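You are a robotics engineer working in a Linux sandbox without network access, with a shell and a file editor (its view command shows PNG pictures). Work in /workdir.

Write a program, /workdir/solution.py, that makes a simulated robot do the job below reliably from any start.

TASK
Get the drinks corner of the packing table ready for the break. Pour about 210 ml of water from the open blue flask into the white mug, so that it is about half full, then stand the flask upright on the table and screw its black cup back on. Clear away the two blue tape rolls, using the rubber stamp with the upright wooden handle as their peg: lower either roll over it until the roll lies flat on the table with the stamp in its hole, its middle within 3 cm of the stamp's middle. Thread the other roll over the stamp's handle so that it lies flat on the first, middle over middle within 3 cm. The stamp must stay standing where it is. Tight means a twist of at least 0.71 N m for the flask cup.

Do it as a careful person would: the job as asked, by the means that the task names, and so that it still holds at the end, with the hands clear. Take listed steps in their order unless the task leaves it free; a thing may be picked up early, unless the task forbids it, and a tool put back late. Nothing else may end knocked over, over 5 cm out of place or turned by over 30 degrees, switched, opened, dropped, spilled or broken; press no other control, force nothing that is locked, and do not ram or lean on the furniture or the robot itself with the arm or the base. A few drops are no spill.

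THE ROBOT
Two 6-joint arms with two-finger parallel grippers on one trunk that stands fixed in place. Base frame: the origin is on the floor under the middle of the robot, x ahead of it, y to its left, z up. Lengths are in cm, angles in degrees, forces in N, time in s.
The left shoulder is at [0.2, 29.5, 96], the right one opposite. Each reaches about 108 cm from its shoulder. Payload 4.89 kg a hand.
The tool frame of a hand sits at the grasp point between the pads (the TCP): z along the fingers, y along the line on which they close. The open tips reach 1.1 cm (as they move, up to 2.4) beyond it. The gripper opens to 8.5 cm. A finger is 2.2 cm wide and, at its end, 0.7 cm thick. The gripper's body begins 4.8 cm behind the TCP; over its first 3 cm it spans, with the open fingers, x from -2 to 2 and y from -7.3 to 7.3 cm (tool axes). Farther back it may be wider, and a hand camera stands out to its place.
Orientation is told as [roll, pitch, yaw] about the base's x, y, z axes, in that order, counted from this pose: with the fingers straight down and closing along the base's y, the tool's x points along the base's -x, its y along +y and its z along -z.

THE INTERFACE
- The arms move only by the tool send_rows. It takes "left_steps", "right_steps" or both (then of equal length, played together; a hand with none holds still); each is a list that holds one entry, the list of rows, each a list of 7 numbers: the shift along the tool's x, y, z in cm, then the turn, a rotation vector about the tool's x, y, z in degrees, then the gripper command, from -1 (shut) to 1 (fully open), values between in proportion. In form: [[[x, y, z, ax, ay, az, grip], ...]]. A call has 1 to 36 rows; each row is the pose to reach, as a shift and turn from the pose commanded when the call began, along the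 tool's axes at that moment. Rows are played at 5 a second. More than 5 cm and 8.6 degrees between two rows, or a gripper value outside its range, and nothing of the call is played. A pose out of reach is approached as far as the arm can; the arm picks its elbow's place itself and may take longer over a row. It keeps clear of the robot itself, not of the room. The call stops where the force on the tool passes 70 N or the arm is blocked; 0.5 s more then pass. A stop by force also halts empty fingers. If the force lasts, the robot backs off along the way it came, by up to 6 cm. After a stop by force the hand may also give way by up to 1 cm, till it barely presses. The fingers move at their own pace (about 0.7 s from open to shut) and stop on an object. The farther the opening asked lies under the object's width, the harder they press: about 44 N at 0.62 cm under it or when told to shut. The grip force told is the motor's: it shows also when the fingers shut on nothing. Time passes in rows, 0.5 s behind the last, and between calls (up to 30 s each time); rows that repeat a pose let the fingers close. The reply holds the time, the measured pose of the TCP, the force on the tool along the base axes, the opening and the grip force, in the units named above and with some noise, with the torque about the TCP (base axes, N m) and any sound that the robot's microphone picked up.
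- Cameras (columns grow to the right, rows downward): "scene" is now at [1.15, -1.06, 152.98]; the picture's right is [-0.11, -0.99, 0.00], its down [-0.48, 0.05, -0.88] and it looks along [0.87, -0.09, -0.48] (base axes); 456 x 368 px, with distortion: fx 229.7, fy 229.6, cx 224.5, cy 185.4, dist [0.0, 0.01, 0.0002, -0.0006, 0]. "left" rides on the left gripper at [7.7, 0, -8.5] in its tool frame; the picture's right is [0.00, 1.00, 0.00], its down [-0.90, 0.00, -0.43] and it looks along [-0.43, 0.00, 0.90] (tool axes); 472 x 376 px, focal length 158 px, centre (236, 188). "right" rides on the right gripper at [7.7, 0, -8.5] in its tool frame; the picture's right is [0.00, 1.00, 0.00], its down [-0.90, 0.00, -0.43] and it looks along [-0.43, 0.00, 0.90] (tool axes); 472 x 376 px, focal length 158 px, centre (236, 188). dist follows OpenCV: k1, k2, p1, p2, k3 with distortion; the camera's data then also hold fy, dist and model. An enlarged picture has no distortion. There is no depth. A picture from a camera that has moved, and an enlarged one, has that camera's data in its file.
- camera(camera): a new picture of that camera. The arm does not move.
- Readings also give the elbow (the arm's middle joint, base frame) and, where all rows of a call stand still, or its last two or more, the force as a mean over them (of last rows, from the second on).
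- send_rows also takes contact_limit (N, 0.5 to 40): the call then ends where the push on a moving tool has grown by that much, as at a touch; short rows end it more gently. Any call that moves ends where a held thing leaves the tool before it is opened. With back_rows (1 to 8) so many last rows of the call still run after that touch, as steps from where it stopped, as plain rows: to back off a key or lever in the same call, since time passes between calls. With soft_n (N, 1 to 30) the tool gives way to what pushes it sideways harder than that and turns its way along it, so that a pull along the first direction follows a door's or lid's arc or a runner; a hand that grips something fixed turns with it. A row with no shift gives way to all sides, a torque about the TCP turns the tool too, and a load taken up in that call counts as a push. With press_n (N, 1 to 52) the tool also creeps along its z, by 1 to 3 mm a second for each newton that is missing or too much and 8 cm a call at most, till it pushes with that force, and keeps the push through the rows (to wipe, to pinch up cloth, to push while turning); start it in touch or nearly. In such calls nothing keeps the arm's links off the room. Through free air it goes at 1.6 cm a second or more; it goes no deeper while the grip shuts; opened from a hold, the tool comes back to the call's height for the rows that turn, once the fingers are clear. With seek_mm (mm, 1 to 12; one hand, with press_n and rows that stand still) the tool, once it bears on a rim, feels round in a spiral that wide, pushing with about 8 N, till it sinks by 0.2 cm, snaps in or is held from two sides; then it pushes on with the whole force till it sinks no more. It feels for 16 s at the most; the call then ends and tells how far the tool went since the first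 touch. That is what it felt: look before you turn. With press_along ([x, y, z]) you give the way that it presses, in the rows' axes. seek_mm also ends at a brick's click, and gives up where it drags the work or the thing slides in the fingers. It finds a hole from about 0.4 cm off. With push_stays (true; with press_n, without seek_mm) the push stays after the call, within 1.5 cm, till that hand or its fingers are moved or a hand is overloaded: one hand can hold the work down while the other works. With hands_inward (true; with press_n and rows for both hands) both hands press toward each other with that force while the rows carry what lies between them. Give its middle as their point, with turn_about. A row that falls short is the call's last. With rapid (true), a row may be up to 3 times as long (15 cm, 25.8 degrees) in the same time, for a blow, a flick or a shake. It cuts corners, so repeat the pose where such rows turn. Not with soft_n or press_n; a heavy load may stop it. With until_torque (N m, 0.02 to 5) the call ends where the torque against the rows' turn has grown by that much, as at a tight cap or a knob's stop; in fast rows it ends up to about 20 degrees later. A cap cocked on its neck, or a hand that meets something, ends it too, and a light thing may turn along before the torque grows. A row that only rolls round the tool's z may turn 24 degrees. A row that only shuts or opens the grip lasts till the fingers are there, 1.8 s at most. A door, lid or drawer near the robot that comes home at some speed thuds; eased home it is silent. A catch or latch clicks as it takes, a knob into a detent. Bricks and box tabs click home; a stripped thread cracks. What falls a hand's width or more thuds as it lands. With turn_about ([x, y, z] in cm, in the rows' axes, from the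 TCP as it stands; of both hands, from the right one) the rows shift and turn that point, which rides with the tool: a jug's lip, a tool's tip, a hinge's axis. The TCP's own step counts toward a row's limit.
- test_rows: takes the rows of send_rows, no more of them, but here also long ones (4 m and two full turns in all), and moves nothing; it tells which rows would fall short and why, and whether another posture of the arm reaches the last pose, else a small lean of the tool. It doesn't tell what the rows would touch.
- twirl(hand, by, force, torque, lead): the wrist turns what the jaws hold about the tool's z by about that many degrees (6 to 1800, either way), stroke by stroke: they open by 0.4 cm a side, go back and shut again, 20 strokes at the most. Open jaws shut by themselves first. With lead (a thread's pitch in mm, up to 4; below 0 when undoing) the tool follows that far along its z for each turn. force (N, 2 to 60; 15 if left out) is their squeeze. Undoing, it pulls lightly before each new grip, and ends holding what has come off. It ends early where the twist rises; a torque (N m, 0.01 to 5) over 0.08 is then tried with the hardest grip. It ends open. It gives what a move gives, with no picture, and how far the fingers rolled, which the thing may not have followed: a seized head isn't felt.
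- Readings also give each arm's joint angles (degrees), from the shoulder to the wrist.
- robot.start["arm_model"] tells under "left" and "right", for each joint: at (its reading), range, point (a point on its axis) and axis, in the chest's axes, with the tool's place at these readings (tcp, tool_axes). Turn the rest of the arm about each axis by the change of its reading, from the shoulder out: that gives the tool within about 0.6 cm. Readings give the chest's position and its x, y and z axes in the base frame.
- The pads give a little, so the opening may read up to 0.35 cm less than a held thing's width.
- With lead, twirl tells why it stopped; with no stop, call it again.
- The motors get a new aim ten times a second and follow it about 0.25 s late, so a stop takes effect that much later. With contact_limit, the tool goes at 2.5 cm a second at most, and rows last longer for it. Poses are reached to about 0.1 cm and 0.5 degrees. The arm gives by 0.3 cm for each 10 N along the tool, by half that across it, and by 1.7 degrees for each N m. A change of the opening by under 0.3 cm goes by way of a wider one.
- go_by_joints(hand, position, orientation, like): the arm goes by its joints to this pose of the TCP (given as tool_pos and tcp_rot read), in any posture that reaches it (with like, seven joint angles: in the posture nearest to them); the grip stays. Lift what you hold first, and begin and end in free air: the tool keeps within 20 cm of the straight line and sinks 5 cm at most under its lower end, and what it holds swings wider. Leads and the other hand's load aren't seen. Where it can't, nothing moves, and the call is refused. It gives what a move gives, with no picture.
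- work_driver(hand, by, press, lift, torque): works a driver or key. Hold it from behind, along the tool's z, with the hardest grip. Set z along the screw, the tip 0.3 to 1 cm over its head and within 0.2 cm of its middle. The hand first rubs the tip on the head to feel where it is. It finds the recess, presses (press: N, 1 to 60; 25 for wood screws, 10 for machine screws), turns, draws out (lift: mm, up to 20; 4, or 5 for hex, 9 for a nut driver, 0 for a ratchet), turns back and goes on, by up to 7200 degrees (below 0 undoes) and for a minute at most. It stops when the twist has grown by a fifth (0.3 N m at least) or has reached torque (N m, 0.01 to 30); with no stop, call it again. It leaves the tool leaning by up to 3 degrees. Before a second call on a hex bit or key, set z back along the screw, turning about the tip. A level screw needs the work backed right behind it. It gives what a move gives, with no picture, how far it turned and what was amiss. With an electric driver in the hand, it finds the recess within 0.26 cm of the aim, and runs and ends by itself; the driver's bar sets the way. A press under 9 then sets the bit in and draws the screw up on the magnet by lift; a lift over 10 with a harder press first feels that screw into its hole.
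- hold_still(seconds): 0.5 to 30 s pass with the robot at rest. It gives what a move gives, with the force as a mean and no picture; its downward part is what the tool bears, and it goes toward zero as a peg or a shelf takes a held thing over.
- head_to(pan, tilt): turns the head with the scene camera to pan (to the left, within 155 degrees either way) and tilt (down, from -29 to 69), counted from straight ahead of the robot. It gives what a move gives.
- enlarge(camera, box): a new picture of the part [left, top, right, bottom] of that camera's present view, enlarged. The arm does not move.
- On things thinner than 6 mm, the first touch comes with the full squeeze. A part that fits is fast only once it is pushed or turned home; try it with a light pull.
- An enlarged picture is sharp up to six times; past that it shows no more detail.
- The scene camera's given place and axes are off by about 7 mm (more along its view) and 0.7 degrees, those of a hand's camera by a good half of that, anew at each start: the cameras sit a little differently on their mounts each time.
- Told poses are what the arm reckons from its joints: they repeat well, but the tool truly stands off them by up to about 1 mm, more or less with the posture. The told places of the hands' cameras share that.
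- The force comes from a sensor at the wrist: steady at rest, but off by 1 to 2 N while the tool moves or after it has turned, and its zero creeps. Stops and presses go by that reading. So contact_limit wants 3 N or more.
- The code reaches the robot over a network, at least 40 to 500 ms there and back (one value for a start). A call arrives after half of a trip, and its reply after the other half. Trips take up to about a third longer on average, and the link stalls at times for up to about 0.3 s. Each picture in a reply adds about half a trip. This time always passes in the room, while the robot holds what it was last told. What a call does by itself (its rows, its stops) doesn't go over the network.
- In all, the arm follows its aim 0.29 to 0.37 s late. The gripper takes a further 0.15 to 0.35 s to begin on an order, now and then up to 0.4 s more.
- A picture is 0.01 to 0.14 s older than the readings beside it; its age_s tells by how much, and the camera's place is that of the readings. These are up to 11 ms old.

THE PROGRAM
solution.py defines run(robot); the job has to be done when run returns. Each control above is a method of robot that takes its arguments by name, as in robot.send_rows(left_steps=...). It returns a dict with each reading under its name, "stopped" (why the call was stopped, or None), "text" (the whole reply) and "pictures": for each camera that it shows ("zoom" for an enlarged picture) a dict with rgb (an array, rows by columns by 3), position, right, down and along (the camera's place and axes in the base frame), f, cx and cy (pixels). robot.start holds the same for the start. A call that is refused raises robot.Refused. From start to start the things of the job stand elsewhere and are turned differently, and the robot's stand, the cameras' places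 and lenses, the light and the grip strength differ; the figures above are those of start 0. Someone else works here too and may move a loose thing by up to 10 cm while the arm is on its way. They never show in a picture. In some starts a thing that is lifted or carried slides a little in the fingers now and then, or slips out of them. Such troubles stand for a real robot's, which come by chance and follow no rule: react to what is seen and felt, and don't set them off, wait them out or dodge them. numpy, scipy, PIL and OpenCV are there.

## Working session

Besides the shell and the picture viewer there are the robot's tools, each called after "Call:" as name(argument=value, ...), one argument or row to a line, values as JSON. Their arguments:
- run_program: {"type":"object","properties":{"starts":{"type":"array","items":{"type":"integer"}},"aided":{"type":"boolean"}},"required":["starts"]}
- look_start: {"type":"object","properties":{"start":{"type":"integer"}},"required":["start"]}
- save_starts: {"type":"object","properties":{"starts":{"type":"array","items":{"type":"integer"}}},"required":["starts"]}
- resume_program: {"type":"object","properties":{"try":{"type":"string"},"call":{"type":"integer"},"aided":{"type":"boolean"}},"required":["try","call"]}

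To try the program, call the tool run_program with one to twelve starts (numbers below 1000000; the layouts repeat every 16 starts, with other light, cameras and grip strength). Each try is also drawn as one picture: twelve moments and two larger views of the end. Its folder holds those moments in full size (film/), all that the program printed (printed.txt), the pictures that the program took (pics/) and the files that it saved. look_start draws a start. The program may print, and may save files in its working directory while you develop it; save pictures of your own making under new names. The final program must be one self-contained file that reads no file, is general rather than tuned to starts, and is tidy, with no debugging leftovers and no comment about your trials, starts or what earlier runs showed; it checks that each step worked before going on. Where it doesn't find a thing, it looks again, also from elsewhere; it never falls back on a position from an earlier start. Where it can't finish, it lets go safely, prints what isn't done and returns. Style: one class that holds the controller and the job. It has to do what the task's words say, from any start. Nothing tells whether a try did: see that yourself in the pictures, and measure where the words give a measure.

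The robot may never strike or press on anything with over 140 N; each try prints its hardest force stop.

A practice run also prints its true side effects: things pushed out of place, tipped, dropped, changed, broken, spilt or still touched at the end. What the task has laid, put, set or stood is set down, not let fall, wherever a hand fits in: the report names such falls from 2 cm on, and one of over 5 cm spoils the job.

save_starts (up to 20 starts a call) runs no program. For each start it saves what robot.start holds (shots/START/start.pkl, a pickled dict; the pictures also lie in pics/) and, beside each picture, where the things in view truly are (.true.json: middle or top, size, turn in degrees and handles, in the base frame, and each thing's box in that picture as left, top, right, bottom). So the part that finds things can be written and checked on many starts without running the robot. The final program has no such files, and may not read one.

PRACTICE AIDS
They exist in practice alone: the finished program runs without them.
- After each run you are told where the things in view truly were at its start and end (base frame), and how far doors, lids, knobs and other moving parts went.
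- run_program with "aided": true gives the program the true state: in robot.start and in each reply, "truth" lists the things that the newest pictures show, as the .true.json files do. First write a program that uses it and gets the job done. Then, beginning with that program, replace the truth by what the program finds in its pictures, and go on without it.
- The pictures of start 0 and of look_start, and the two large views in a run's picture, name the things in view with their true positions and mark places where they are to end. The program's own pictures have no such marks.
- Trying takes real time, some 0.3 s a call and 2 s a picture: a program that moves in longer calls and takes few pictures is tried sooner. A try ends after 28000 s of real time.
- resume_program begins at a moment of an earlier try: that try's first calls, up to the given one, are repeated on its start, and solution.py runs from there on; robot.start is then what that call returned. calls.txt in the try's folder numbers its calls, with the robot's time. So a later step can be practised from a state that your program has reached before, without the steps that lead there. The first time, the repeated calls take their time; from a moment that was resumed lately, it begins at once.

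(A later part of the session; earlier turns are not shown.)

```bash
cd /workdir; ls -R runs/003_start0; head -c 9000 runs/003_start0/printed.txt; cat runs/003_start0/calls.txt | cut -c1-200; grep "mean force" runs/003_start0/printed.txt
```

```text
runs/003_start0:
calls.txt
film
film.png
pics
printed.txt
solution.py

runs/003_start0/film:
00_0s.png
01_4s.png
02_4s.png
03_7s.png
04_9s.png
05_9s.png
06_14s.png
07_14s.png
08_19s.png
09_24s.png
10_24s.png
11_24s.png

runs/003_start0/pics:
000_left.json
000_left.png
000_right.json
000_right.png
000_scene.json
000_scene.png
004_scene.json
004_scene.png
005_zoom.json
005_zoom.png
006_zoom.json
006_zoom.png
007_zoom.json
007_zoom.png
008_zoom.json
008_zoom.png
009_zoom.json
009_zoom.png
010_zoom.json
010_zoom.png
012_scene.json
012_scene.png
014_scene.json
014_scene.png
[{'name': 'vacuum flask', 'centre': [65.2, 5.0, 102.6], 'size': [7.6, 7.6, 25.3], 'yaw': -88.0, 'tilt': 0, 'foot_top_z': [90.0, 115.3]}, {'name': 'enamel mug', 'centre': [83.1, -28.6, 94.0], 'size': [11.8, 8.6, 8.0], 'yaw': -52.0, 'tilt': 0, 'foot_top_z': [90.0, 98.0], 'handles': [[86.6, -33.1, 95.1]]}, {'name': 'packing table top', 'top': [87.8, 48.0, 90.0], 'size': [189.0, 67.6], 'yaw': -90.0}, {'name': 'masking tape', 'centre': [77.8, 31.8, 91.2], 'size': [11.2, 11.2, 2.5], 'yaw': -110.0, 'tilt': 0, 'foot_top_z': [90.0, 92.5]}, {'name': 'masking tape', 'centre': [91.2, -5.9, 91.2], 'size': [11.2, 11.2, 2.5], 'yaw': -98.0, 'tilt': 0, 'foot_top_z': [90.0, 92.5]}]
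{'stopped': None, 'text': 'right hand would fall short: row 4, 5, 6, 7, 8, 9, 10 (row 4: joint 3 at its end (1 is at the shoulder); short by 6.8 cm and 0.0 degrees; no clear posture reaches the last pose from here)', 'right hand would fall short': 'row 4, 5, 6, 7, 8, 9, 10 (row 4: joint 3 at its end (1 is at the shoulder); short by 6.8 cm and 0.0 degrees; no clear posture reaches the last pose from here)', 'truth': [{'name': 'vacuum flask', 'centre': [65.2, 5.0, 102.6], 'size': [7.6, 7.6, 25.3], 'yaw': -88.0, 'tilt': 0, 'foot_top_z': [90.0, 115.3]}, {'name': 'enamel mug', 'centre': [83.1, -28.6, 94.0], 'size': [11.8, 8.6, 8.0], 'yaw': -52.0, 'tilt': 0, 'foot_top_z': [90.0, 98.0], 'handles': [[86.6, -33.1, 95.1]]}, {'name': 'packing table top', 'top': [87.8, 48.0, 90.0], 'size': [189.0, 67.6], 'yaw': -90.0}, {'name': 'masking tape', 'centre': [77.8, 31.8, 91.2], 'size': [11.2, 11.2, 2.5], 'yaw': -110.0, 'tilt': 0, 'foot_top_z': [90.0, 92.5]}, {'name': 'masking tape', 'centre': [91.2, -5.9, 91.2], 'size': [11.2, 11.2, 2.5], 'yaw': -98.0, 'tilt': 0, 'foot_top_z': [90.0, 92.5]}], 'pictures': {}}
2.066072702407837 {'stopped': None, 'text': "time: 3.1\nleft_tool_pos: [34.96, 50.0, 130.06]\nleft_tcp_rot: [0.0, -0.1, -0.2]\nleft_force: [-0.8, -0.3, -0.3]\nleft_torque: [0.06, -0.12, 0.02]\nleft_opening: 8.51\nleft_gripper_force: 0.0\nleft_joint angles: [-42.0, -23.9, 0.0, 84.3, 60.5, 89.9, -42.2]\nleft_elbow: [-6.31, 29.9, 134.79]\nright_tool_pos: [34.99, -49.95, 129.95]\nright_tcp_rot: [0.2, -0.2, 0.0]\nright_force: [0.1, -0.2, 0.4]\nright_torque: [0.01, 0.01, -0.01]\nright_opening: 8.51\nright_gripper_force: 0.0\nright_joint angles: [-42.0, -23.9, 0.0, 84.4, 60.5, 89.8, -42.0]\nright_elbow: [-6.28, -29.9, 134.81]\nleft joints allow a turn about the tool's z of: [130.0, -210.0]\nright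 joints allow a turn about the tool's z of: [210.0, -130.0]\nchest position: [-0.0, -0.01, 96.0]\nchest axes: [[1.0, 0.0, 0.0], [0.0, 1.0, 0.0], [0.0, 0.0, 1.0]]\nhead pan, tilt: [-6.2, 28.7]", 'time': 3.1, 'left_tool_pos': [34.96, 50.0, 130.06], 'left_tcp_rot': [0.0, -0.1, -0.2], 'left_force': [-0.8, -0.3, -0.3], 'left_torque': [0.06, -0.12, 0.02], 'left_opening': 8.51, 'left_gripper_force': 0.0, 'left_joint angles': [-42.0, -23.9, 0.0, 84.3, 60.5, 89.9, -42.2], 'left_elbow': [-6.31, 29.9, 134.79], 'right_tool_pos': [34.99, -49.95, 129.95], 'right_tcp_rot': [0.2, -0.2, 0.0], 'right_force': [0.1, -0.2, 0.4], 'right_torque': [0.01, 0.01, -0.01], 'right_opening': 8.51, 'right_gripper_force': 0.0, 'right_joint angles': [-42.0, -23.9, 0.0, 84.4, 60.5, 89.8, -42.0], 'right_elbow': [-6.28, -29.9, 134.81], "left joints allow a turn about the tool's z of": [130.0, -210.0], "right joints allow a turn about the tool's z of": [210.0, -130.0], 'chest position': [-0.0, -0.01, 96.0], 'chest axes': [[1.0, 0.0, 0.0], [0.0, 1.0, 0.0], [0.0, 0.0, 1.0]], 'head pan, tilt': [-6.2, 28.7], 'truth': [{'name': 'vacuum flask', 'centre': [65.2, 5.0, 102.6], 'size': [7.6, 7.6, 25.3], 'yaw': -88.0, 'tilt': 0, 'foot_top_z': [90.0, 115.3]}, {'name': 'enamel mug', 'centre': [83.1, -28.6, 94.0], 'size': [11.8, 8.6, 8.0], 'yaw': -52.0, 'tilt': 0, 'foot_top_z': [90.0, 98.0], 'handles': [[86.6, -33.1, 95.1]]}, {'name': 'packing table top', 'top': [87.8, 48.0, 90.0], 'size': [189.0, 67.6], 'yaw': -90.0}, {'name': 'masking tape', 'centre': [77.8, 31.8, 91.2], 'size': [11.2, 11.2, 2.5], 'yaw': -110.0, 'tilt': 0, 'foot_top_z': [90.0, 92.5]}, {'name': 'masking tape', 'centre': [91.2, -5.9, 91.2], 'size': [11.2, 11.2, 2.5], 'yaw': -98.0, 'tilt': 0, 'foot_top_z': [90.0, 92.5]}]} dict_keys([])
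0.5231411457061768 time: 4.3
left_tool_pos: [34.98, 49.99, 130.06]
left_tcp_rot: [0.1, -0.1, -0.2]
left_force: [-0.1, -0.5, -0.4]
left_torque: [0.07, -0.03, 0.01]
left_opening: 8.51
left_gripper_force: 0.1
left_joint angles: [-41.8, -23.9, 0.0, 84.3, 60.6, 90.1, -42.0]
left_elbow: [-6.38, 30.01, 134.9]
right_tool_pos: [35.03, -49.96, 129.96]
right_tcp_rot: [0.0, -0.1, 0.0]
right_force: [0.5, 0.5, 0.2]
right_torque: [-0.07, 0.07, 0.0]
right_opening: 8.51
right_gripper_force: 0.1
right_joint angles: [-41.8, -23.9, 0.0, 84.4, 60.5, 89.9, -41.8]
right_elbow: [-6.3, -30.0, 134.89]
chest position: [-0.0, -0.01, 96.0]
chest axes: [[1.0, 0.0, 0.0], [0.0, 1.0, 0.0], [0.0, 0.0, 1.0]]
head pan, tilt: [-0.1, 37.9] dict_keys([])
0.48383212089538574 {'stopped': None, 'text': 'taken', 'taken': '', 'truth': [{'name': 'vacuum flask', 'centre': [65.2, 5.0, 102.6], 'size': [7.6, 7.6, 25.3], 'yaw': -88.0, 'tilt': 0, 'foot_top_z': [90.0, 115.3]}, {'name': 'enamel mug', 'centre': [83.1, -28.6, 94.0], 'size': [11.8, 8.6, 8.0], 'yaw': -52.0, 'tilt': 0, 'foot_top_z': [90.0, 98.0], 'handles': [[86.6, -33.1, 95.1]]}, {'name': 'packing table top', 'top': [87.8, 48.0, 90.0], 'size': [189.0, 67.6], 'yaw': -90.0}, {'name': 'masking tape', 'centre': [77.8, 31.8, 91.2], 'size': [11.2, 11.2, 2.5], 'yaw': -110.0, 'tilt': 0, 'foot_top_z': [90.0, 92.5]}, {'name': 'masking tape', 'centre': [91.2, -5.9, 91.2], 'size': [11.2, 11.2, 2.5], 'yaw': -98.0, 'tilt': 0, 'foot_top_z': [90.0, 92.5]}]}
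0.3839426040649414 4.90 times; it has an f, cx and cy of its own {'position': array([ 6.8000e-01, -1.0000e-02,  1.5144e+02]), 'right': array([-0.001, -1.   ,  0.   ]), 'down': array([-6.147e-01,  6.000e-04, -7.888e-01]), 'along': array([ 0.7888, -0.0008, -0.6147]), 'f': 1125.8, 'cx': 303.9, 'cy': 217.6, 'age_s': 0.051, 'rgb': (373, 456, 3)}
0.3621678352355957 4.90 times; it has an f, cx and cy of its own {'position': array([ 6.8000e-01, -1.0000e-02,  1.5144e+02]), 'right': array([-9.e-04, -1.e+00,  0.e+00]), 'down': array([-6.147e-01,  6.000e-04, -7.888e-01]), 'along': array([ 7.888e-01, -7.000e-04, -6.147e-01]), 'f': 1125.8, 'cx': -83.5, 'cy': 247.0, 'age_s': 0.054, 'rgb': (373, 456, 3)}
0.3429219722747803 4.90 times; it has an f, cx and cy of its own {'position': array([ 6.8000e-01, -1.0000e-02,  1.5144e+02]), 'right': array([-9.e-04, -1.e+00,  0.e+00]), 'down': array([-6.147e-01,  6.000e-04, -7.888e-01]), 'along': array([ 7.888e-01, -7.000e-04, -6.147e-01]), 'f': 1125.8, 'cx': 553.4, 'cy': 109.7, 'age_s': 0.045, 'rgb': (373, 456, 3)}
0.3527960777282715 4.90 times; it has an f, cx and cy of its own {'position': array([ 6.8000e-01, -1.0000e-02,  1.5144e+02]), 'right': array([-9.e-04, -1.e+00,  0.e+00]), 'down': array([-6.147e-01,  6.000e-04, -7.888e-01]), 'along': array([ 7.888e-01, -7.000e-04, -6.147e-01]), 'f': 1125.8, 'cx': 597.6, 'cy': 188.2, 'age_s': 0.025, 'rgb': (373, 456, 3)}
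0.3329746723175049 4.90 times; it has an f, cx and cy of its own {'position': array([ 6.8000e-01, -1.0000e-02,  1.5144e+02]), 'right': array([-9.e-04, -1.e+00,  0.e+00]), 'down': array([-6.147e-01,  6.000e-04, -7.888e-01]), 'along': array([ 7.888e-01, -7.000e-04, -6.147e-01]), 'f': 1125.8, 'cx': 333.2, 'cy': 354.9, 'age_s': 0.039, 'rgb': (373, 456, 3)}
1.82 times; it has an f, cx and cy of its own {'position': array([ 6.8000e-01, -1.0000e-02,  1.5144e+02]), 'right': array([-9.e-04, -1.e+00,  0.e+00]), 'down': array([-6.147e-01,  6.000e-04, -7.888e-01]), 'along': array([ 7.888e-01, -7.000e-04, -6.147e-01]), 'f': 419.2, 'cx': 226.8, 'cy': 196.0, 'age_s': 0.052, 'rgb': (373, 456, 3)}
time: 11.4
left_tool_pos: [34.98, 50.0, 130.06]
left_tcp_rot: [0.1, -0.1, -0.2]
left_force: [-0.1, -0.3, -0.1]
left_mean force: [0.04, -0.28, -0.56]
left_torque: [0.04, -0.01, 0.02]
left_opening: 8.51
left_gripper_force: 0.1
left_joint ang1 0.1 s test_rows
2 3.1 s send_rows
3 4.3 s head_to
4 4.3 s camera
5 4.4 s enlarge
6 4.5 s enlarge
7 4.6 s enlarge
8 4.7 s enlarge
9 4.8 s enlarge
10 4.8 s enlarge
11 6.5 s head_to
12 6.5 s camera
13 8.8 s head_to
14 8.8 s camera
15 11.4 s hold_still
16 14.0 s hold_still
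17 16.5 s hold_still
18 19.1 s hold_still
19 21.6 s hold_still
20 24.2 s hold_still
left_mean force: [0.04, -0.28, -0.56]
right_mean force: [0.42, 0.26, 0.26]
left_mean force: [-0.01, -0.16, -0.62]
right_mean force: [0.46, 0.37, 0.2]
left_mean force: [-0.04, -0.06, -0.63]
right_mean force: [0.56, 0.27, 0.02]
left_mean force: [-0.09, -0.31, -0.53]
right_mean force: [0.39, 0.3, -0.02]
left_mean force: [-0.09, -0.44, -0.45]
right_mean force: [0.22, 0.26, -0.02]
left_mean force: [-0.1, -0.4, -0.33]
right_mean force: [0.18, 0.22, -0.02]
```

View /workdir/runs/003_start0/film.png

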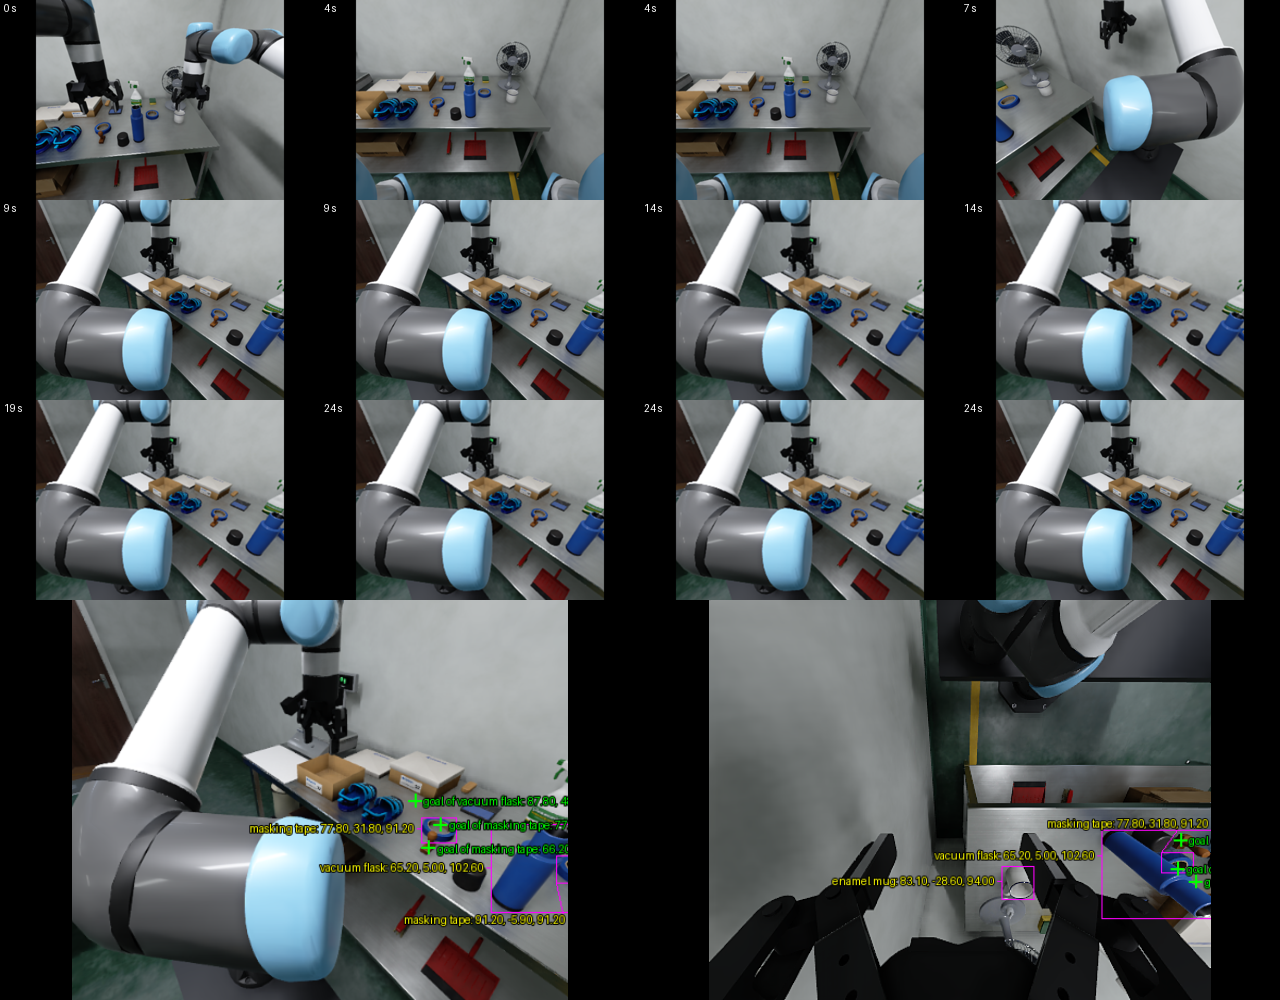

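```bash
cd /workdir; mkdir -p dev; cat > dev/mont.py <<'E'
import sys
from PIL import Image, ImageDraw
def mont(files,out,cols=3,scale=1.0):
    ims=[Image.open(f).convert('RGB') if isinstance(f,str) else Image.fromarray(f) for f in files]
    ims=[i.resize((int(i.width*scale),int(i.height*scale)),Image.LANCZOS) for i in ims]
    w=max(i.width for i in ims);h=max(i.height for i in ims)
    W=Image.new('RGB',(w*min(cols,len(ims)),h*((len(ims)+cols-1)//cols)))
    for k,i in enumerate(ims):
        W.paste(i,((k%cols)*w,(k//cols)*h))
        if isinstance(files[k],str): ImageDraw.Draw(W).text(((k%cols)*w+3,(k//cols)*h+3),files[k].replace('runs/','').replace('pics/','')[-36:],fill=(255,255,0))
    W.save(out)
if __name__=='__main__':
    mont(sys.argv[4:],sys.argv[1],int(sys.argv[2]),float(sys.argv[3]))
E
python3 dev/mont.py /tmp/m.png 3 1.2 runs/003_start0/pics/*zoom.png
```

```text
(no output)
```

View /tmp/m.png

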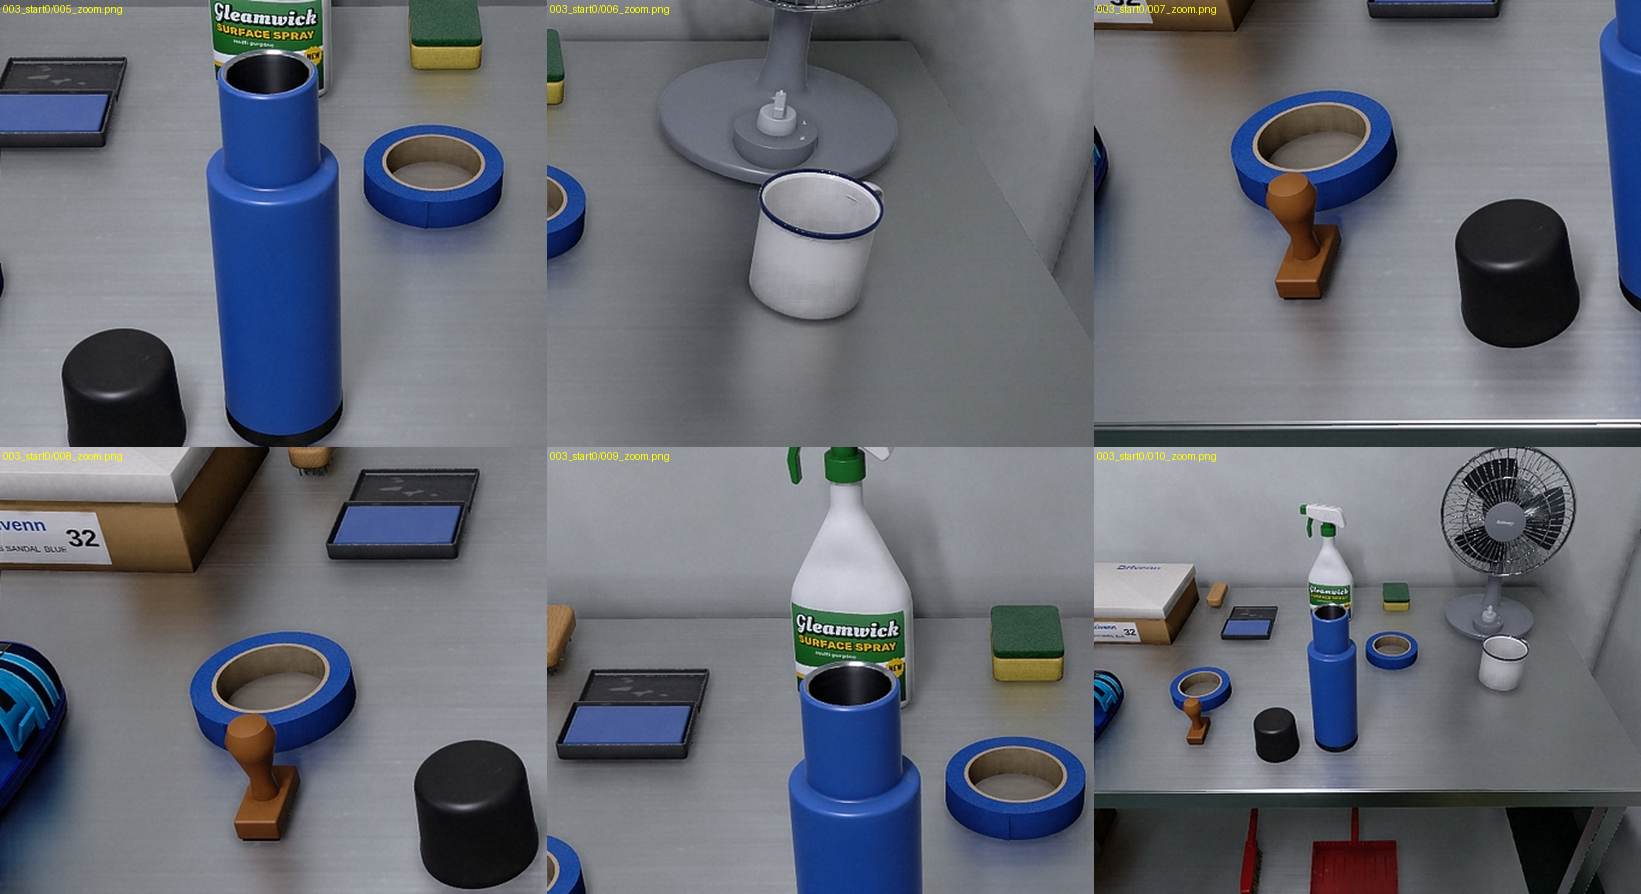

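```bash
cd /workdir; cat > dev/lib0.py <<'E'
import numpy as np, pickle
from scipy.spatial.transform import Rotation as Rot
R0=np.diag([-1.,1,-1])
def rv(v): return Rot.from_rotvec(np.array(v,float),degrees=True).as_matrix()
def aim(az,tilt=0,roll=0): return rv([0,0,az])@rv([0,-tilt,0])@R0@rv([0,0,roll])
def proj(P,X):
    d=np.asarray(X,float)-P['position']; z=d@P['along']
    return np.stack([P['cx']+P['f']*(d@P['right'])/z, P['cy']+P['f']*(d@P['down'])/z],-1)
CAM=np.array([7.7,0,-8.5]); ALONG=np.array([-0.4305,0,0.9026])
class Base:
    def __init__(s,robot):
        s.robot=robot; s.r=robot.start; s.grip={h:(1 if s.r[h+'_gripper_force']<3 else -1) for h in('left','right')}; s.log=[]
    def pose(s,h): return np.array(s.r[h+'_tool_pos']), Rot.from_euler('xyz',s.r[h+'_tcp_rot'],degrees=True).as_matrix()@R0
    def seg(s,a,b,v=4,w=7):
        d=np.array(b[0])-a[0]; t=Rot.from_matrix(a[1].T@b[1]).as_rotvec(degrees=True)
        n=int(max(1,np.ceil(np.linalg.norm(d)/v),np.ceil(np.linalg.norm(t)/w)))
        return [(a[0]+d*k/n,a[1]@rv(t*k/n)) for k in range(1,n+1)]
    def play(s,h,path,**kw):
        for i in range(0,len(path),36):
            p,R=s.pose(h)
            rows=[[*map(float,R.T@(q-p)),*map(float,Rot.from_matrix(R.T@Q).as_rotvec(degrees=True)),s.grip[h]] for q,Q in path[i:i+36]]
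            s.r=s.robot.send_rows(**{h+'_steps':[rows]},**kw)
            if s.r['stopped']: print('STOP',s.r['stopped']); break
        return s.r
    def move(s,h,p,R=None,v=4,w=7,**kw):
        a=s.pose(h)
        return s.play(h,s.seg(a,(np.array(p,float),a[1] if R is None else R),v,w),**kw)
    def setgrip(s,h,g,n=2):
        s.grip[h]=g; s.r=s.robot.send_rows(**{h+'_steps':[[[0,0,0,0,0,0,g]]*n]}); return s.r
    def pic(s,c,tag=''):
        r=s.robot.camera(camera=c); P=r['pictures'][c]; s.truth=r.get('truth'); P.update(cam=c,tag=tag,truth=s.truth,state={k:v for k,v in s.r.items() if k not in('pictures','text')}); s.log.append(P); return P
    def zoom(s,P,X,rad,tag=''):
        u,v=proj(P,X); r=max(rad*P['f']/((np.array(X)-P['position'])@P['along']),31); H,W=P['rgb'].shape[:2]
        box=[int(max(0,u-r*W/H)),int(max(0,v-r)),int(min(W,u+r*W/H)),int(min(H,v+r))]
        if box[2]-box[0]<20 or box[3]-box[1]<20: return
        r=s.robot.enlarge(camera=P['cam'],box=box); Z=r['pictures']['zoom']; Z.update(cam=P['cam'],tag=tag,truth=r.get('truth'),state=P['state']); s.log.append(Z); return Z
    def wait(s,t):
        s.r=s.robot.hold_still(seconds=t); return s.r
    def save(s): pickle.dump(s.log,open('log.pkl','wb'))
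    def true(s,name):
        return [t for t in s.truth if name in t['name']]
    def viewpose(s,X,R,d):
        return np.array(X,float)-R@(CAM+ALONG*d)
    def show(s,h,tag=''):
        r=s.r; print(tag,r['time'],r[h+'_tool_pos'],r[h+'_tcp_rot'],'F',r.get(h+'_mean force',r[h+'_force']),'T',r[h+'_torque'],'open',r[h+'_opening'],r[h+'_gripper_force'],'q',r[h+'_joint angles'],{k:v for k,v in r.items() if not k.startswith(('left','right','chest','head','text','pict','truth','time')) and v is not None})
E
cat > solution.py <<'E'
import sys; sys.path.insert(0,'/workdir/dev')
from lib0 import *
def run(robot):
    b=Base(robot)
    b.move('left',[35,50,130],R0); b.move('right',[35,-45,130],R0)
    b.r=robot.head_to(pan=0,tilt=38)
    P=b.pic('scene')
    T={'flask':((65.2,5,103),15),'mug':((83.1,-28.6,94),8),'cup':((63,15,93),7),'stamp':((66.2,29.3,94),6),'tape':((77.8,31.8,91),8)}
    for k,(X,r) in T.items(): b.zoom(P,X,r,k)
    for h,name,views in [('left','stamp',[(-10,0,0,30),(-10,20,90,28),(-10,20,-90,28),(-10,45,0,25),(20,35,0,25)]),('left','cup',[(-30,40,0,30),(0,40,0,28),(-30,0,0,38)]),('left','tape',[(-10,10,0,30),(-10,20,-80,28)]),
                         ('right','mug',[(10,10,0,28),(10,45,0,28),(10,25,80,28)]),('right','flask',[(30,55,0,30),(0,50,0,30),(30,0,0,36)])]:
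        X,r=T[name]
        for az,tilt,roll,d in views:
            R=aim(az,tilt,roll); p=b.viewpose(X,R,d)
            q=b.pose(h)[0]; b.move(h,[q[0],q[1],max(q[2],122)])
            b.move(h,[p[0],p[1],max(p[2],122)],aim(az,tilt,0))
            b.move(h,[p[0],p[1],max(p[2],122)],R)
            b.move(h,p,R); b.wait(0.5); b.show(h,name)
            P=b.pic(h,'full')
            for k,(Y,r) in T.items():
                if k==name or np.linalg.norm(np.array(Y)-P['position'])<40: b.zoom(P,Y,r,k)
            print([(t['name'],t.get('centre'),t['yaw']) for t in b.truth])
        if name=='tape': b.move(h,[60,40,130],R0); b.move(h,[35,50,130],R0)
    b.save()
E
```

```text
(no output)
```

Call:
run_program(
  starts=[0],
  aided=true,
)

```text
start 0: the program crashed; ended at 15 s after 19 calls; force stops 0; side effects: none; picture: runs/004_start0/film.png
truly, at the start (base frame, cm): vacuum flask middle [65.2, 5.0, 102.6], turned -88.0 degrees; enamel mug middle [83.1, -28.6, 94.0], turned -52.0 degrees; packing table top top [87.8, 48.0, 90.0], turned -90.0 degrees; masking tape middle [77.8, 31.8, 91.2], turned -110.0 degrees; masking tape middle [91.2, -5.9, 91.2], turned -98.0 degrees
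truly, at the end (base frame, cm): vacuum flask middle [65.2, 5.0, 102.6], turned -88.0 degrees; enamel mug middle [83.1, -28.6, 94.0], turned -52.0 degrees; packing table top top [87.8, 48.0, 90.0], turned -90.0 degrees; masking tape middle [77.8, 31.8, 91.2], turned -110.0 degrees; masking tape middle [91.2, -5.9, 91.2], turned -98.0 degrees; rubber stamp middle [66.2, 29.3, 93.9], turned -180.0 degrees; flask cup middle [63.0, 15.0, 93.3], turned -180.0 degrees; sandal strap middle [71.0, 50.9, 96.0], turned to -0.0 degrees (shut 0.0, open 125.0); sandal middle [69.0, 51.2, 93.8], turned -92.0 degrees; sandal strap middle [71.0, 65.4, 96.0], turned to -0.0 degrees (shut 0.0, open 125.0); sandal middle [69.0, 65.0, 93.8], turned -87.0 degrees
truly, parts that move: sandal strap turns from 0 (shut) to 125 (open) degrees: -0 at the start, -0 to -0 on the way, -0 at the end; sandal strap turns from 0 (shut) to 125 (open) degrees: -0 at the start, -0 to -0 on the way, -0 at the end
stamp 15.1 [61.08, 30.19, 112.57] [0.0, 0.0, -9.8] F [-0.48, 0.17, -0.4] T [-0.02, -0.02, 0.03] open 8.51 0.0 q [-1.7, 7.5, 0.0, 84.4, 91.9, 90.0, -11.4] {}
Traceback (most recent call last):
  File "solution.py", line 22, in run
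    print([(t['name'],t.get('centre'),t['yaw']) for t in b.truth])
                                      ~^^^^^^^
KeyError: 'yaw'
```

```bash
cd /workdir; sed -i "/print(\[(t\['name'\]/d" solution.py
```

```text
(no output)
```

Call:
run_program(
  starts=[0],
  aided=true,
)

```text
start 0: the program ran to its end; ended at 141 s after 152 calls; force stops 0; side effects: none; picture: runs/005_start0/film.png
truly, at the start (base frame, cm): vacuum flask middle [65.2, 5.0, 102.6], turned -88.0 degrees; enamel mug middle [83.1, -28.6, 94.0], turned -52.0 degrees; packing table top top [87.8, 48.0, 90.0], turned -90.0 degrees; masking tape middle [77.8, 31.8, 91.2], turned -110.0 degrees; masking tape middle [91.2, -5.9, 91.2], turned -98.0 degrees
truly, at the end (base frame, cm): vacuum flask middle [65.2, 5.0, 102.6], turned -88.0 degrees; enamel mug middle [83.1, -28.6, 94.0], turned -52.0 degrees; packing table top top [87.8, 48.0, 90.0], turned -90.0 degrees; masking tape middle [77.8, 31.8, 91.2], turned -110.0 degrees; masking tape middle [91.2, -5.9, 91.2], turned -98.0 degrees; flask cup middle [63.0, 15.0, 93.3], turned -180.0 degrees; rubber stamp middle [66.2, 29.3, 93.9], turned -180.0 degrees
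truly, parts that move: sandal strap turns from 0 (shut) to 125 (open) degrees: -0 at the start, -0 to -0 on the way, -0 at the end; sandal strap turns from 0 (shut) to 125 (open) degrees: -0 at the start, -0 to -0 on the way, -0 at the end; sandal strap turns from 0 (shut) to 125 (open) degrees: -0 at the start, -0 to -0 on the way, -0 at the end; desk fan vanes turns from 0 (shut) to 180 (open) degrees: 0 at the start, 0 to 0 on the way, 0 at the end; desk fan speed dial turns from 0 (shut) to 120 (open) degrees: 0 at the start, 0 to 0 on the way, 0 at the end
 F [-0.52, 0.23, -0.75] T [-0.01, -0.02, 0.02] open 8.51 0.0 q [-1.9, 7.3, 0.0, 84.8, 92.2, 89.7, -11.9] {}
stamp 22.0 [61.29, 34.52, 109.78] [20.1, -0.1, -100.0] F [-4.13, 2.3, -0.35] T [-0.24, -0.51, 0.04] open 8.51 0.0 q [-9.2, -2.7, 0.0, 106.3, 122.6, 83.4, -108.1] {}
stamp 32.9 [59.81, 25.97, 109.77] [-19.9, 0.2, 79.9] F [3.4, -3.42, 0.61] T [0.44, 0.42, 0.08] open 8.51 0.1 q [1.4, -2.0, 0.0, 105.7, 123.4, 86.8, 81.8] {}
stamp 42.1 [54.35, 31.47, 101.84] [-0.1, -45.3, -10.2] F [0.23, -0.69, 0.74] T [0.07, 0.11, 0.05] open 8.51 0.2 q [-11.2, -10.0, 0.0, 141.2, 174.5, 74.8, -15.4] {}
stamp 49.7 [56.13, 25.64, 103.77] [0.1, -35.1, 19.6] F [0.89, -1.78, 1.26] T [0.14, 0.19, 0.14] open 8.51 0.0 q [11.3, -2.4, 0.0, 123.2, 151.9, 107.3, 26.1] {}
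cup 57.8 [49.16, 22.97, 103.95] [0.1, -40.2, -29.7] F [-0.09, 0.41, 0.43] T [0.01, 0.05, 0.02] open 8.51 0.1 q [-4.0, -18.4, 0.0, 138.4, 155.1, 69.1, -27.0] {}
cup 65.3 [48.84, 15.07, 103.1] [0.2, -39.6, 0.1] F [0.0, -1.14, 0.76] T [0.13, 0.09, 0.11] open 8.51 0.1 q [24.2, -5.3, 0.0, 130.5, 162.2, 105.4, 19.2] {}
cup 72.5 [55.49, 19.37, 118.79] [0.4, 0.1, -29.7] F [-0.94, 0.64, -0.47] T [-0.01, -0.09, 0.05] open 8.51 0.0 q [10.5, 5.2, 0.0, 77.9, 83.1, 90.4, -19.2] {}
tape 78.8 [69.61, 33.34, 108.35] [0.3, -10.2, -10.2] F [-0.62, -0.49, -0.21] T [0.07, -0.1, 0.04] open 8.51 0.0 q [-5.2, 13.5, 0.0, 86.6, 110.0, 87.6, -15.2] {}
tape 87.5 [70.66, 28.76, 106.55] [-19.5, -3.4, 70.8] F [2.89, -3.43, 1.09] T [0.45, 0.38, 0.08] open 8.51 0.0 q [-1.6, 12.7, 0.0, 94.4, 126.5, 86.2, 69.3] {}
mug 102.1 [76.03, -29.82, 109.67] [0.4, -9.9, 9.5] F [0.4, -0.29, -0.48] T [0.08, 0.02, 0.01] open 8.51 0.1 q [-1.8, 23.1, 0.0, 71.7, 104.4, 87.6, -11.2] {}
mug 109.3 [68.3, -31.23, 102.85] [0.3, -44.8, 9.8] F [-0.27, 0.5, -0.36] T [0.02, -0.05, -0.06] open 8.51 0.0 q [-7.2, 8.9, 0.0, 120.4, 172.8, 77.8, -12.2] {}
mug 118.2 [74.69, -25.73, 108.87] [24.7, -4.2, -71.1] F [-1.61, 1.43, 1.33] T [-0.34, -0.24, -0.21] open 8.51 0.1 q [1.1, 16.3, 0.0, 88.8, 129.8, 86.3, 72.1] {}
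flask 126.9 [49.46, -4.07, 109.42] [0.0, -55.3, 29.7] F [-0.09, -1.0, -1.01] T [0.23, -0.07, 0.08] open 8.51 0.2 q [26.6, -1.5, 0.0, 128.4, 182.1, 87.5, -1.8] {}
flask 133.5 [47.66, 5.0, 110.98] [0.4, -49.8, -0.1] F [-0.66, 0.18, -0.03] T [0.04, -0.09, -0.04] open 8.51 0.0 q [48.9, 10.2, 0.0, 106.1, 154.5, 124.9, 36.4] {}
flask 140.5 [58.42, 1.09, 126.96] [0.2, -0.3, 29.7] F [0.7, -0.6, -1.0] T [0.17, 0.13, 0.04] open 8.51 0.0 q [27.9, 31.1, 0.0, 30.4, 61.8, 89.7, -1.8] {}
```

```bash
cd /workdir; python3 - <<'E'
import pickle,sys
sys.path.insert(0,'dev')
from mont import mont
L=pickle.load(open('runs/005_start0/log.pkl','rb'))
print([(i,p['tag']) for i,p in enumerate(L)])
idx=[i for i,p in enumerate(L) if p['tag']=='full']
sel=[idx[0],idx[3],idx[13]]
def pick(k,tag):
    for i in range(idx[k]+1,len(L)):
        if L[i]['tag']==tag: return i
sel+=[pick(0,'stamp'),pick(1,'stamp'),pick(3,'stamp'),pick(6,'cup'),pick(7,'cup'),pick(8,'tape'),pick(10,'mug'),pick(11,'mug'),pick(15,'flask')]
mont([L[i]['rgb'] for i in sel],'/tmp/m.png',4)
E
```

```text
[(0, ''), (1, 'flask'), (2, 'mug'), (3, 'cup'), (4, 'stamp'), (5, 'tape'), (6, 'full'), (7, 'flask'), (8, 'cup'), (9, 'stamp'), (10, 'tape'), (11, 'full'), (12, 'cup'), (13, 'stamp'), (14, 'tape'), (15, 'full'), (16, 'flask'), (17, 'cup'), (18, 'stamp'), (19, 'tape'), (20, 'full'), (21, 'flask'), (22, 'cup'), (23, 'stamp'), (24, 'tape'), (25, 'full'), (26, 'flask'), (27, 'cup'), (28, 'stamp'), (29, 'tape'), (30, 'full'), (31, 'flask'), (32, 'cup'), (33, 'stamp'), (34, 'full'), (35, 'flask'), (36, 'cup'), (37, 'stamp'), (38, 'full'), (39, 'flask'), (40, 'cup'), (41, 'stamp'), (42, 'full'), (43, 'flask'), (44, 'cup'), (45, 'stamp'), (46, 'tape'), (47, 'full'), (48, 'cup'), (49, 'stamp'), (50, 'tape'), (51, 'full'), (52, 'flask'),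 (53, 'mug'), (54, 'full'), (55, 'flask'), (56, 'mug'), (57, 'full'), (58, 'mug'), (59, 'full'), (60, 'flask'), (61, 'cup'), (62, 'full'), (63, 'flask'), (64, 'cup'), (65, 'full'), (66, 'flask')]
```

View /tmp/m.png

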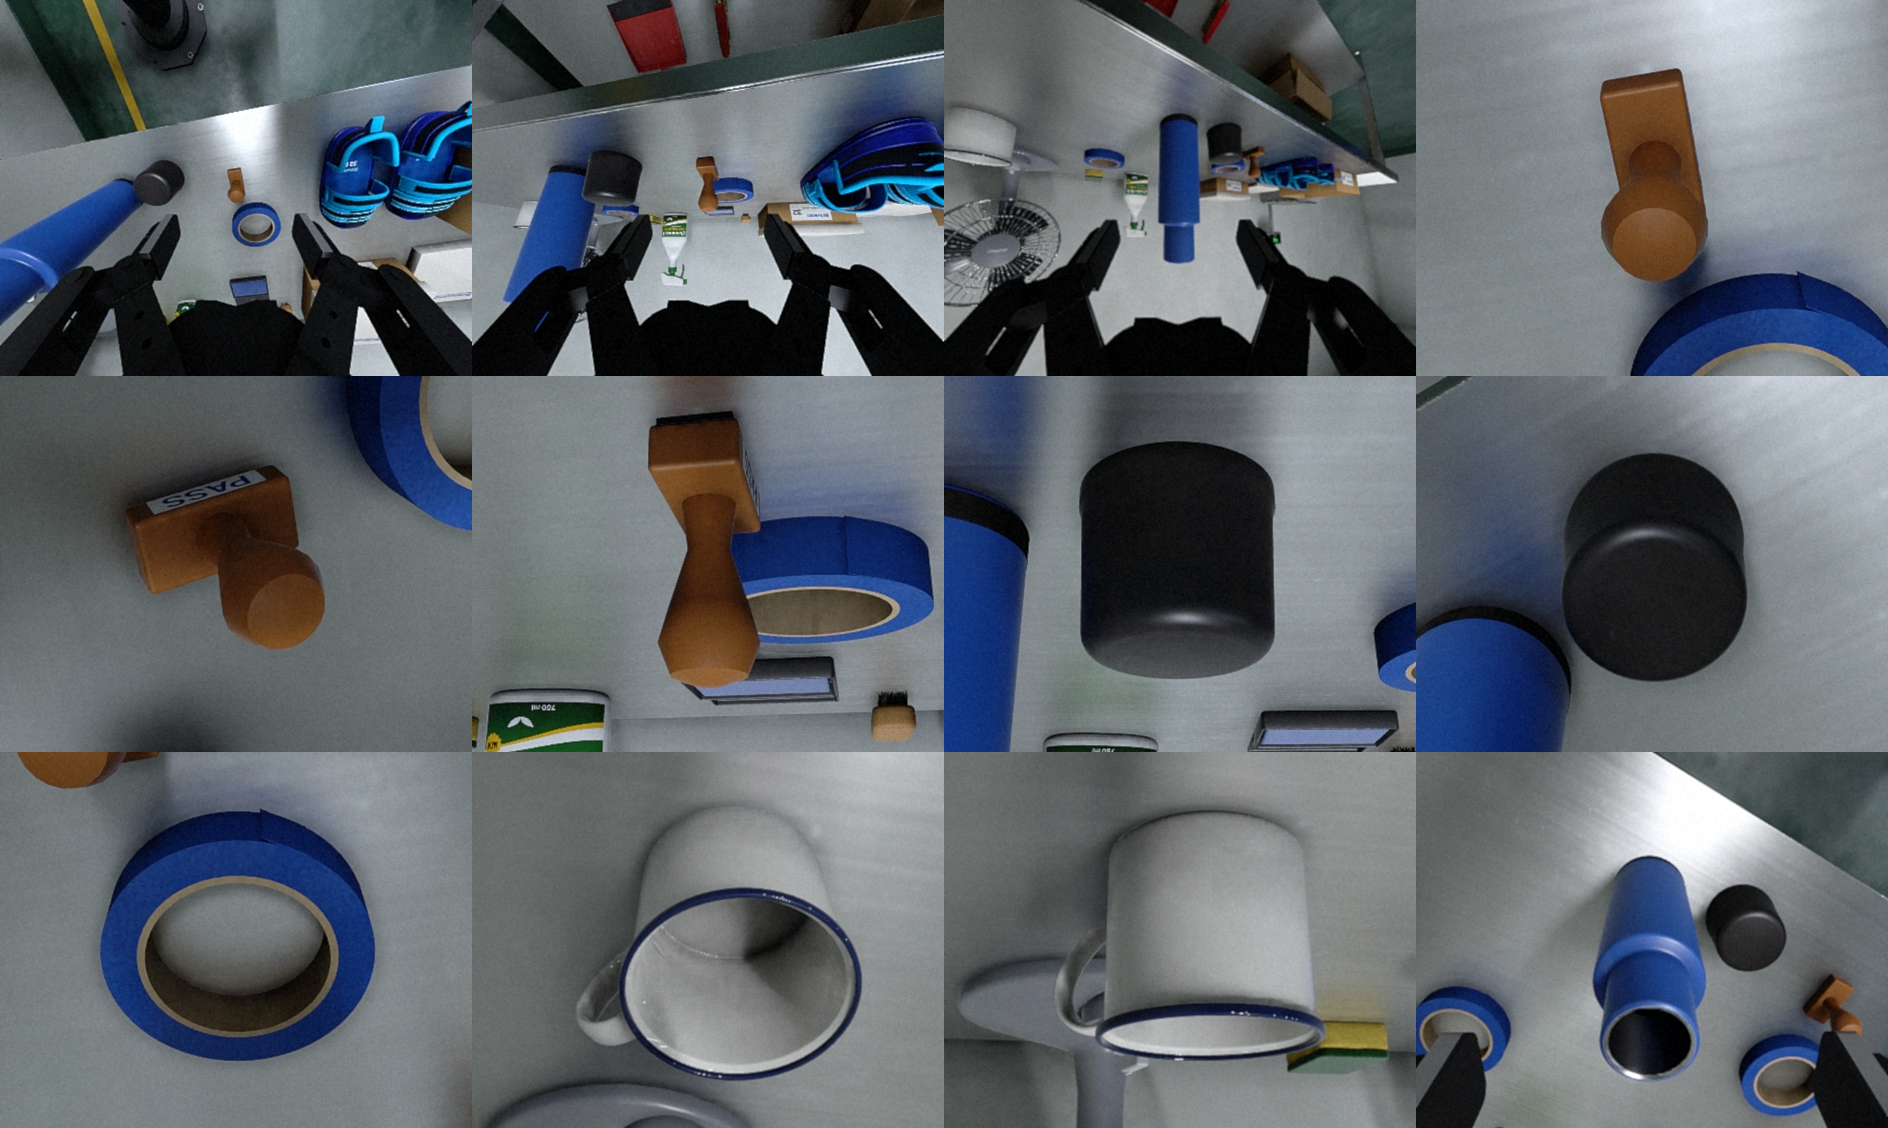

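```bash
cd /workdir; cat > solution.py <<'E'
import sys; sys.path.insert(0,'/workdir/dev')
from lib0 import *
def run(robot):
    b=Base(robot); h='right'
    b.move('left',[35,50,130],R0)
    b.r=robot.head_to(pan=-10,tilt=38)
    F=np.array([65.2,5,90]); M=np.array([83.1,-28.6,98])
    az=28; R=aim(az,62); u=np.array([np.cos(np.radians(az)),np.sin(np.radians(az)),0])
    G=F+[0,0,12]
    b.move(h,G-12*u+[0,0,10],R); b.move(h,G-12*u,R); b.move(h,G-7*u,R); b.pic(h,'pre');  b.move(h,G,R,v=1.5);b.move(h,G,R); b.wait(4); b.show(h,'at'); b.pic(h,'at')
    b.setgrip(h,-1); b.show(h,'shut'); 
    b.move(h,G+[0,0,3],R,v=1)
    for i in range(3): b.wait(4); b.show(h,'lifted')
    b.pic(h,'lifted')
    b.move(h,G+[0,0,11],R,v=2)
    daz=-72
    d=np.array([np.cos(np.radians(daz)),np.sin(np.radians(daz)),0]); ax=np.cross([0,0,1],d)
    def pp(th,z=None):
        spin=-28*np.sin(np.radians(th))
        Q=rv(ax*th)@rv([0,0,daz+90-az+spin])
        a=Q[:,2]; e=rv(ax*th)@d
        depth=25.3*np.cos(np.radians(th))+1.2*np.sin(np.radians(th))
        L=M-1.8*d; L[2]=max(98+2.5,90+depth+np.interp(th,[0,30,50],[11,8,1.5]))
        foot=L-2.6*e-25.3*a
        return foot+12*a, Q@R
    print([pp(t)[1][:,2].round(2) for t in (0,45,90)])
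    b.move(h,*pp(0),v=3); b.show(h,'up')
    RL=aim(-42,15,0)
    b.move('left',[60,10,135],aim(-42,15,0))
    b.play(h,[pp(t) for t in np.arange(3,46,3)]); b.show(h,'45')
    b.move('left',[62,-14,128],aim(-35,25,0)); b.show('left')
    for th in range(48,92,2):
        b.play(h,[pp(th-1),pp(th)]); b.wait(2); b.show(h,th)
        P=b.pic('scene',f's{th}'); b.zoom(P,M,8,f'sz{th}'); print([t for t in b.truth if 'mug' in t['name'] or 'vacuum' in t['name']] if th in(60,80) else '')
        P=b.pic('left',f'l{th}'); b.zoom(P,M,8,f'lz{th}')
        P=b.pic('right',f'r{th}')
        if th==80: break
    b.play(h,[pp(t) for t in np.arange(th-3,44,-3)])
    P=b.pic('scene','se'); b.zoom(P,M,8,'sze');P=b.pic('left','le'); b.zoom(P,M,8,'lze')
    b.move('left',[40,30,135],aim(-22,15,0))
    b.play(h,[pp(t) for t in np.arange(42,-1,-3)])
    b.move(h,G+[0,0,11],R,v=3); b.move(h,G+[0,0,3],R,v=2)
    for i in range(3): b.wait(4); b.show(h,'lifted')
    b.pic(h,'after')
    b.move(h,G-[0,0,1],R,v=.4,contact_limit=6); b.show(h,'down')
    b.save()
E
```

```text
(no output)
```

Call:
run_program(
  starts=[0],
  aided=true,
)

```text
start 0: the program ran to its end; ended at 147 s after 154 calls; force stops 0; side effects: flask is still touched; picture: runs/006_start0/film.png
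truly, at the start (base frame, cm): vacuum flask middle [65.2, 5.0, 102.6], turned -88.0 degrees; enamel mug middle [83.1, -28.6, 94.0], turned -52.0 degrees; packing table top top [87.8, 48.0, 90.0], turned -90.0 degrees; masking tape middle [77.8, 31.8, 91.2], turned -110.0 degrees; masking tape middle [91.2, -5.9, 91.2], turned -98.0 degrees
truly, at the end (base frame, cm): vacuum flask middle [65.3, 5.0, 102.7], turned -88.0 degrees; enamel mug middle [83.1, -28.6, 94.0], turned -52.0 degrees; packing table top top [87.8, 48.0, 90.0], turned -90.0 degrees; masking tape middle [77.8, 31.8, 91.2], turned -110.0 degrees; masking tape middle [91.2, -5.9, 91.2], turned -98.0 degrees; flask cup middle [63.0, 15.0, 93.3], turned -180.0 degrees; rubber stamp middle [66.2, 29.3, 93.9], turned -180.0 degrees; spray bottle middle [107.4, 8.0, 103.5], turned -100.0 degrees; spray bottle trigger middle [108.0, 11.6, 112.5], turned to -0.0 degrees (shut 0.0, open 20.0); ink pad middle [104.4, 27.0, 90.8], turned -90.0 degrees
truly, parts that move: spray bottle trigger turns from 0 (shut) to 20 (open) degrees: -0 at the start, -0 to -0 on the way, -0 at the end; desk fan vanes turns from 0 (shut) to 180 (open) degrees: 0 at the start, 0 to 0 on the way, 0 at the end; desk fan speed dial turns from 0 (shut) to 120 (open) degrees: 0 at the start, 0 to 0 on the way, 0 at the end
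, -0.18] open 7.4 43.1 q [1.8, 32.2, 0.0, 102.3, 186.8, 59.9, 59.3] {}

70 95.6 [78.35, -14.22, 99.18] [57.7, -6.2, -46.9] F [-1.08, 0.24, -7.08] T [-0.24, -0.23, -0.21] open 7.4 42.9 q [1.5, 32.4, 0.0, 102.4, 186.5, 58.8, 60.3] {}

72 99.6 [78.4, -14.05, 98.9] [58.6, -4.3, -47.0] F [-1.39, 0.44, -6.68] T [-0.29, -0.24, -0.28] open 7.4 43.0 q [1.2, 33.2, 0.0, 102.3, 187.4, 57.3, 62.0] {}

74 103.7 [78.41, -14.03, 99.3] [59.1, -2.3, -47.6] F [-1.21, -0.09, -7.35] T [-0.18, -0.27, -0.18] open 7.4 43.4 q [0.9, 33.0, 0.0, 102.1, 187.1, 56.4, 63.9] {}

76 107.7 [78.37, -14.06, 99.77] [59.6, -0.3, -47.1] F [-1.17, 0.33, -7.07] T [-0.24, -0.22, -0.25] open 7.4 43.7 q [0.4, 32.8, 0.0, 101.9, 186.3, 54.5, 65.0] {}

78 111.7 [78.38, -14.0, 100.27] [60.4, 1.9, -47.1] F [-1.32, 0.23, -7.1] T [-0.21, -0.25, -0.24] open 7.4 43.1 q [0.0, 32.7, 0.0, 101.6, 186.1, 52.9, 66.8] {}

80 115.8 [78.34, -14.02, 100.77] [60.9, 3.2, -47.5] F [-1.6, 0.06, -7.17] T [-0.19, -0.31, -0.29] open 7.4 43.4 q [-0.2, 32.4, 0.0, 101.6, 186.0, 52.3, 68.2] {}
[{'name': 'vacuum flask', 'centre': [78.5, -14.6, 100.9], 'size': [7.6, 7.6, 25.3], 'yaw': -155.0, 'tilt': 80, 'foot_top_z': [93.3, 108.4]}, {'name': 'enamel mug', 'centre': [83.1, -28.6, 94.0], 'size': [11.8, 8.6, 8.0], 'yaw': -52.0, 'tilt': 0, 'foot_top_z': [90.0, 98.0], 'handles': [[86.6, -33.1, 95.1]]}]
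lifted 135.5 [65.15, 5.03, 104.94] [-0.4, -61.9, 28.3] F [-0.21, -0.54, -8.33] T [0.21, -0.15, 0.01] open 7.4 43.4 q [28.4, 27.0, 0.0, 105.2, 194.2, 90.5, 0.0] {}
lifted 140.0 [65.15, 5.03, 104.94] [-0.4, -61.9, 28.3] F [-0.09, -0.43, -8.32] T [0.22, -0.15, 0.0] open 7.4 43.2 q [28.4, 27.0, 0.0, 105.2, 194.2, 90.5, 0.0] {}
lifted 144.6 [65.15, 5.03, 104.94] [-0.4, -61.9, 28.3] F [-0.01, -0.35, -8.33] T [0.2, -0.18, -0.02] open 7.4 43.3 q [28.4, 27.0, 0.0, 105.2, 194.2, 90.5, 0.0] {}
STOP stopped in row 10 (right hand): the force on the tool changed by as much as was asked; the commanded pose now lies on the row's line, as far along as the tool got
down 147.2 [65.28, 5.01, 102.04] [0.3, -62.2, 27.7] F [0.5, 0.2, -3.9] T [-0.05, 0.05, 0.01] open 7.4 43.1 q [28.3, 30.0, 0.0, 106.2, 198.4, 90.2, 0.3] {'stopped': "stopped in row 10 (right hand): the force on the tool changed by as much as was asked; the commanded pose now lies on the row's line, as far along as the tool got", 'stopped in row 10 (right hand)': "the force on the tool changed by as much as was asked; the commanded pose now lies on the row's line, as far along as the tool got"}
```

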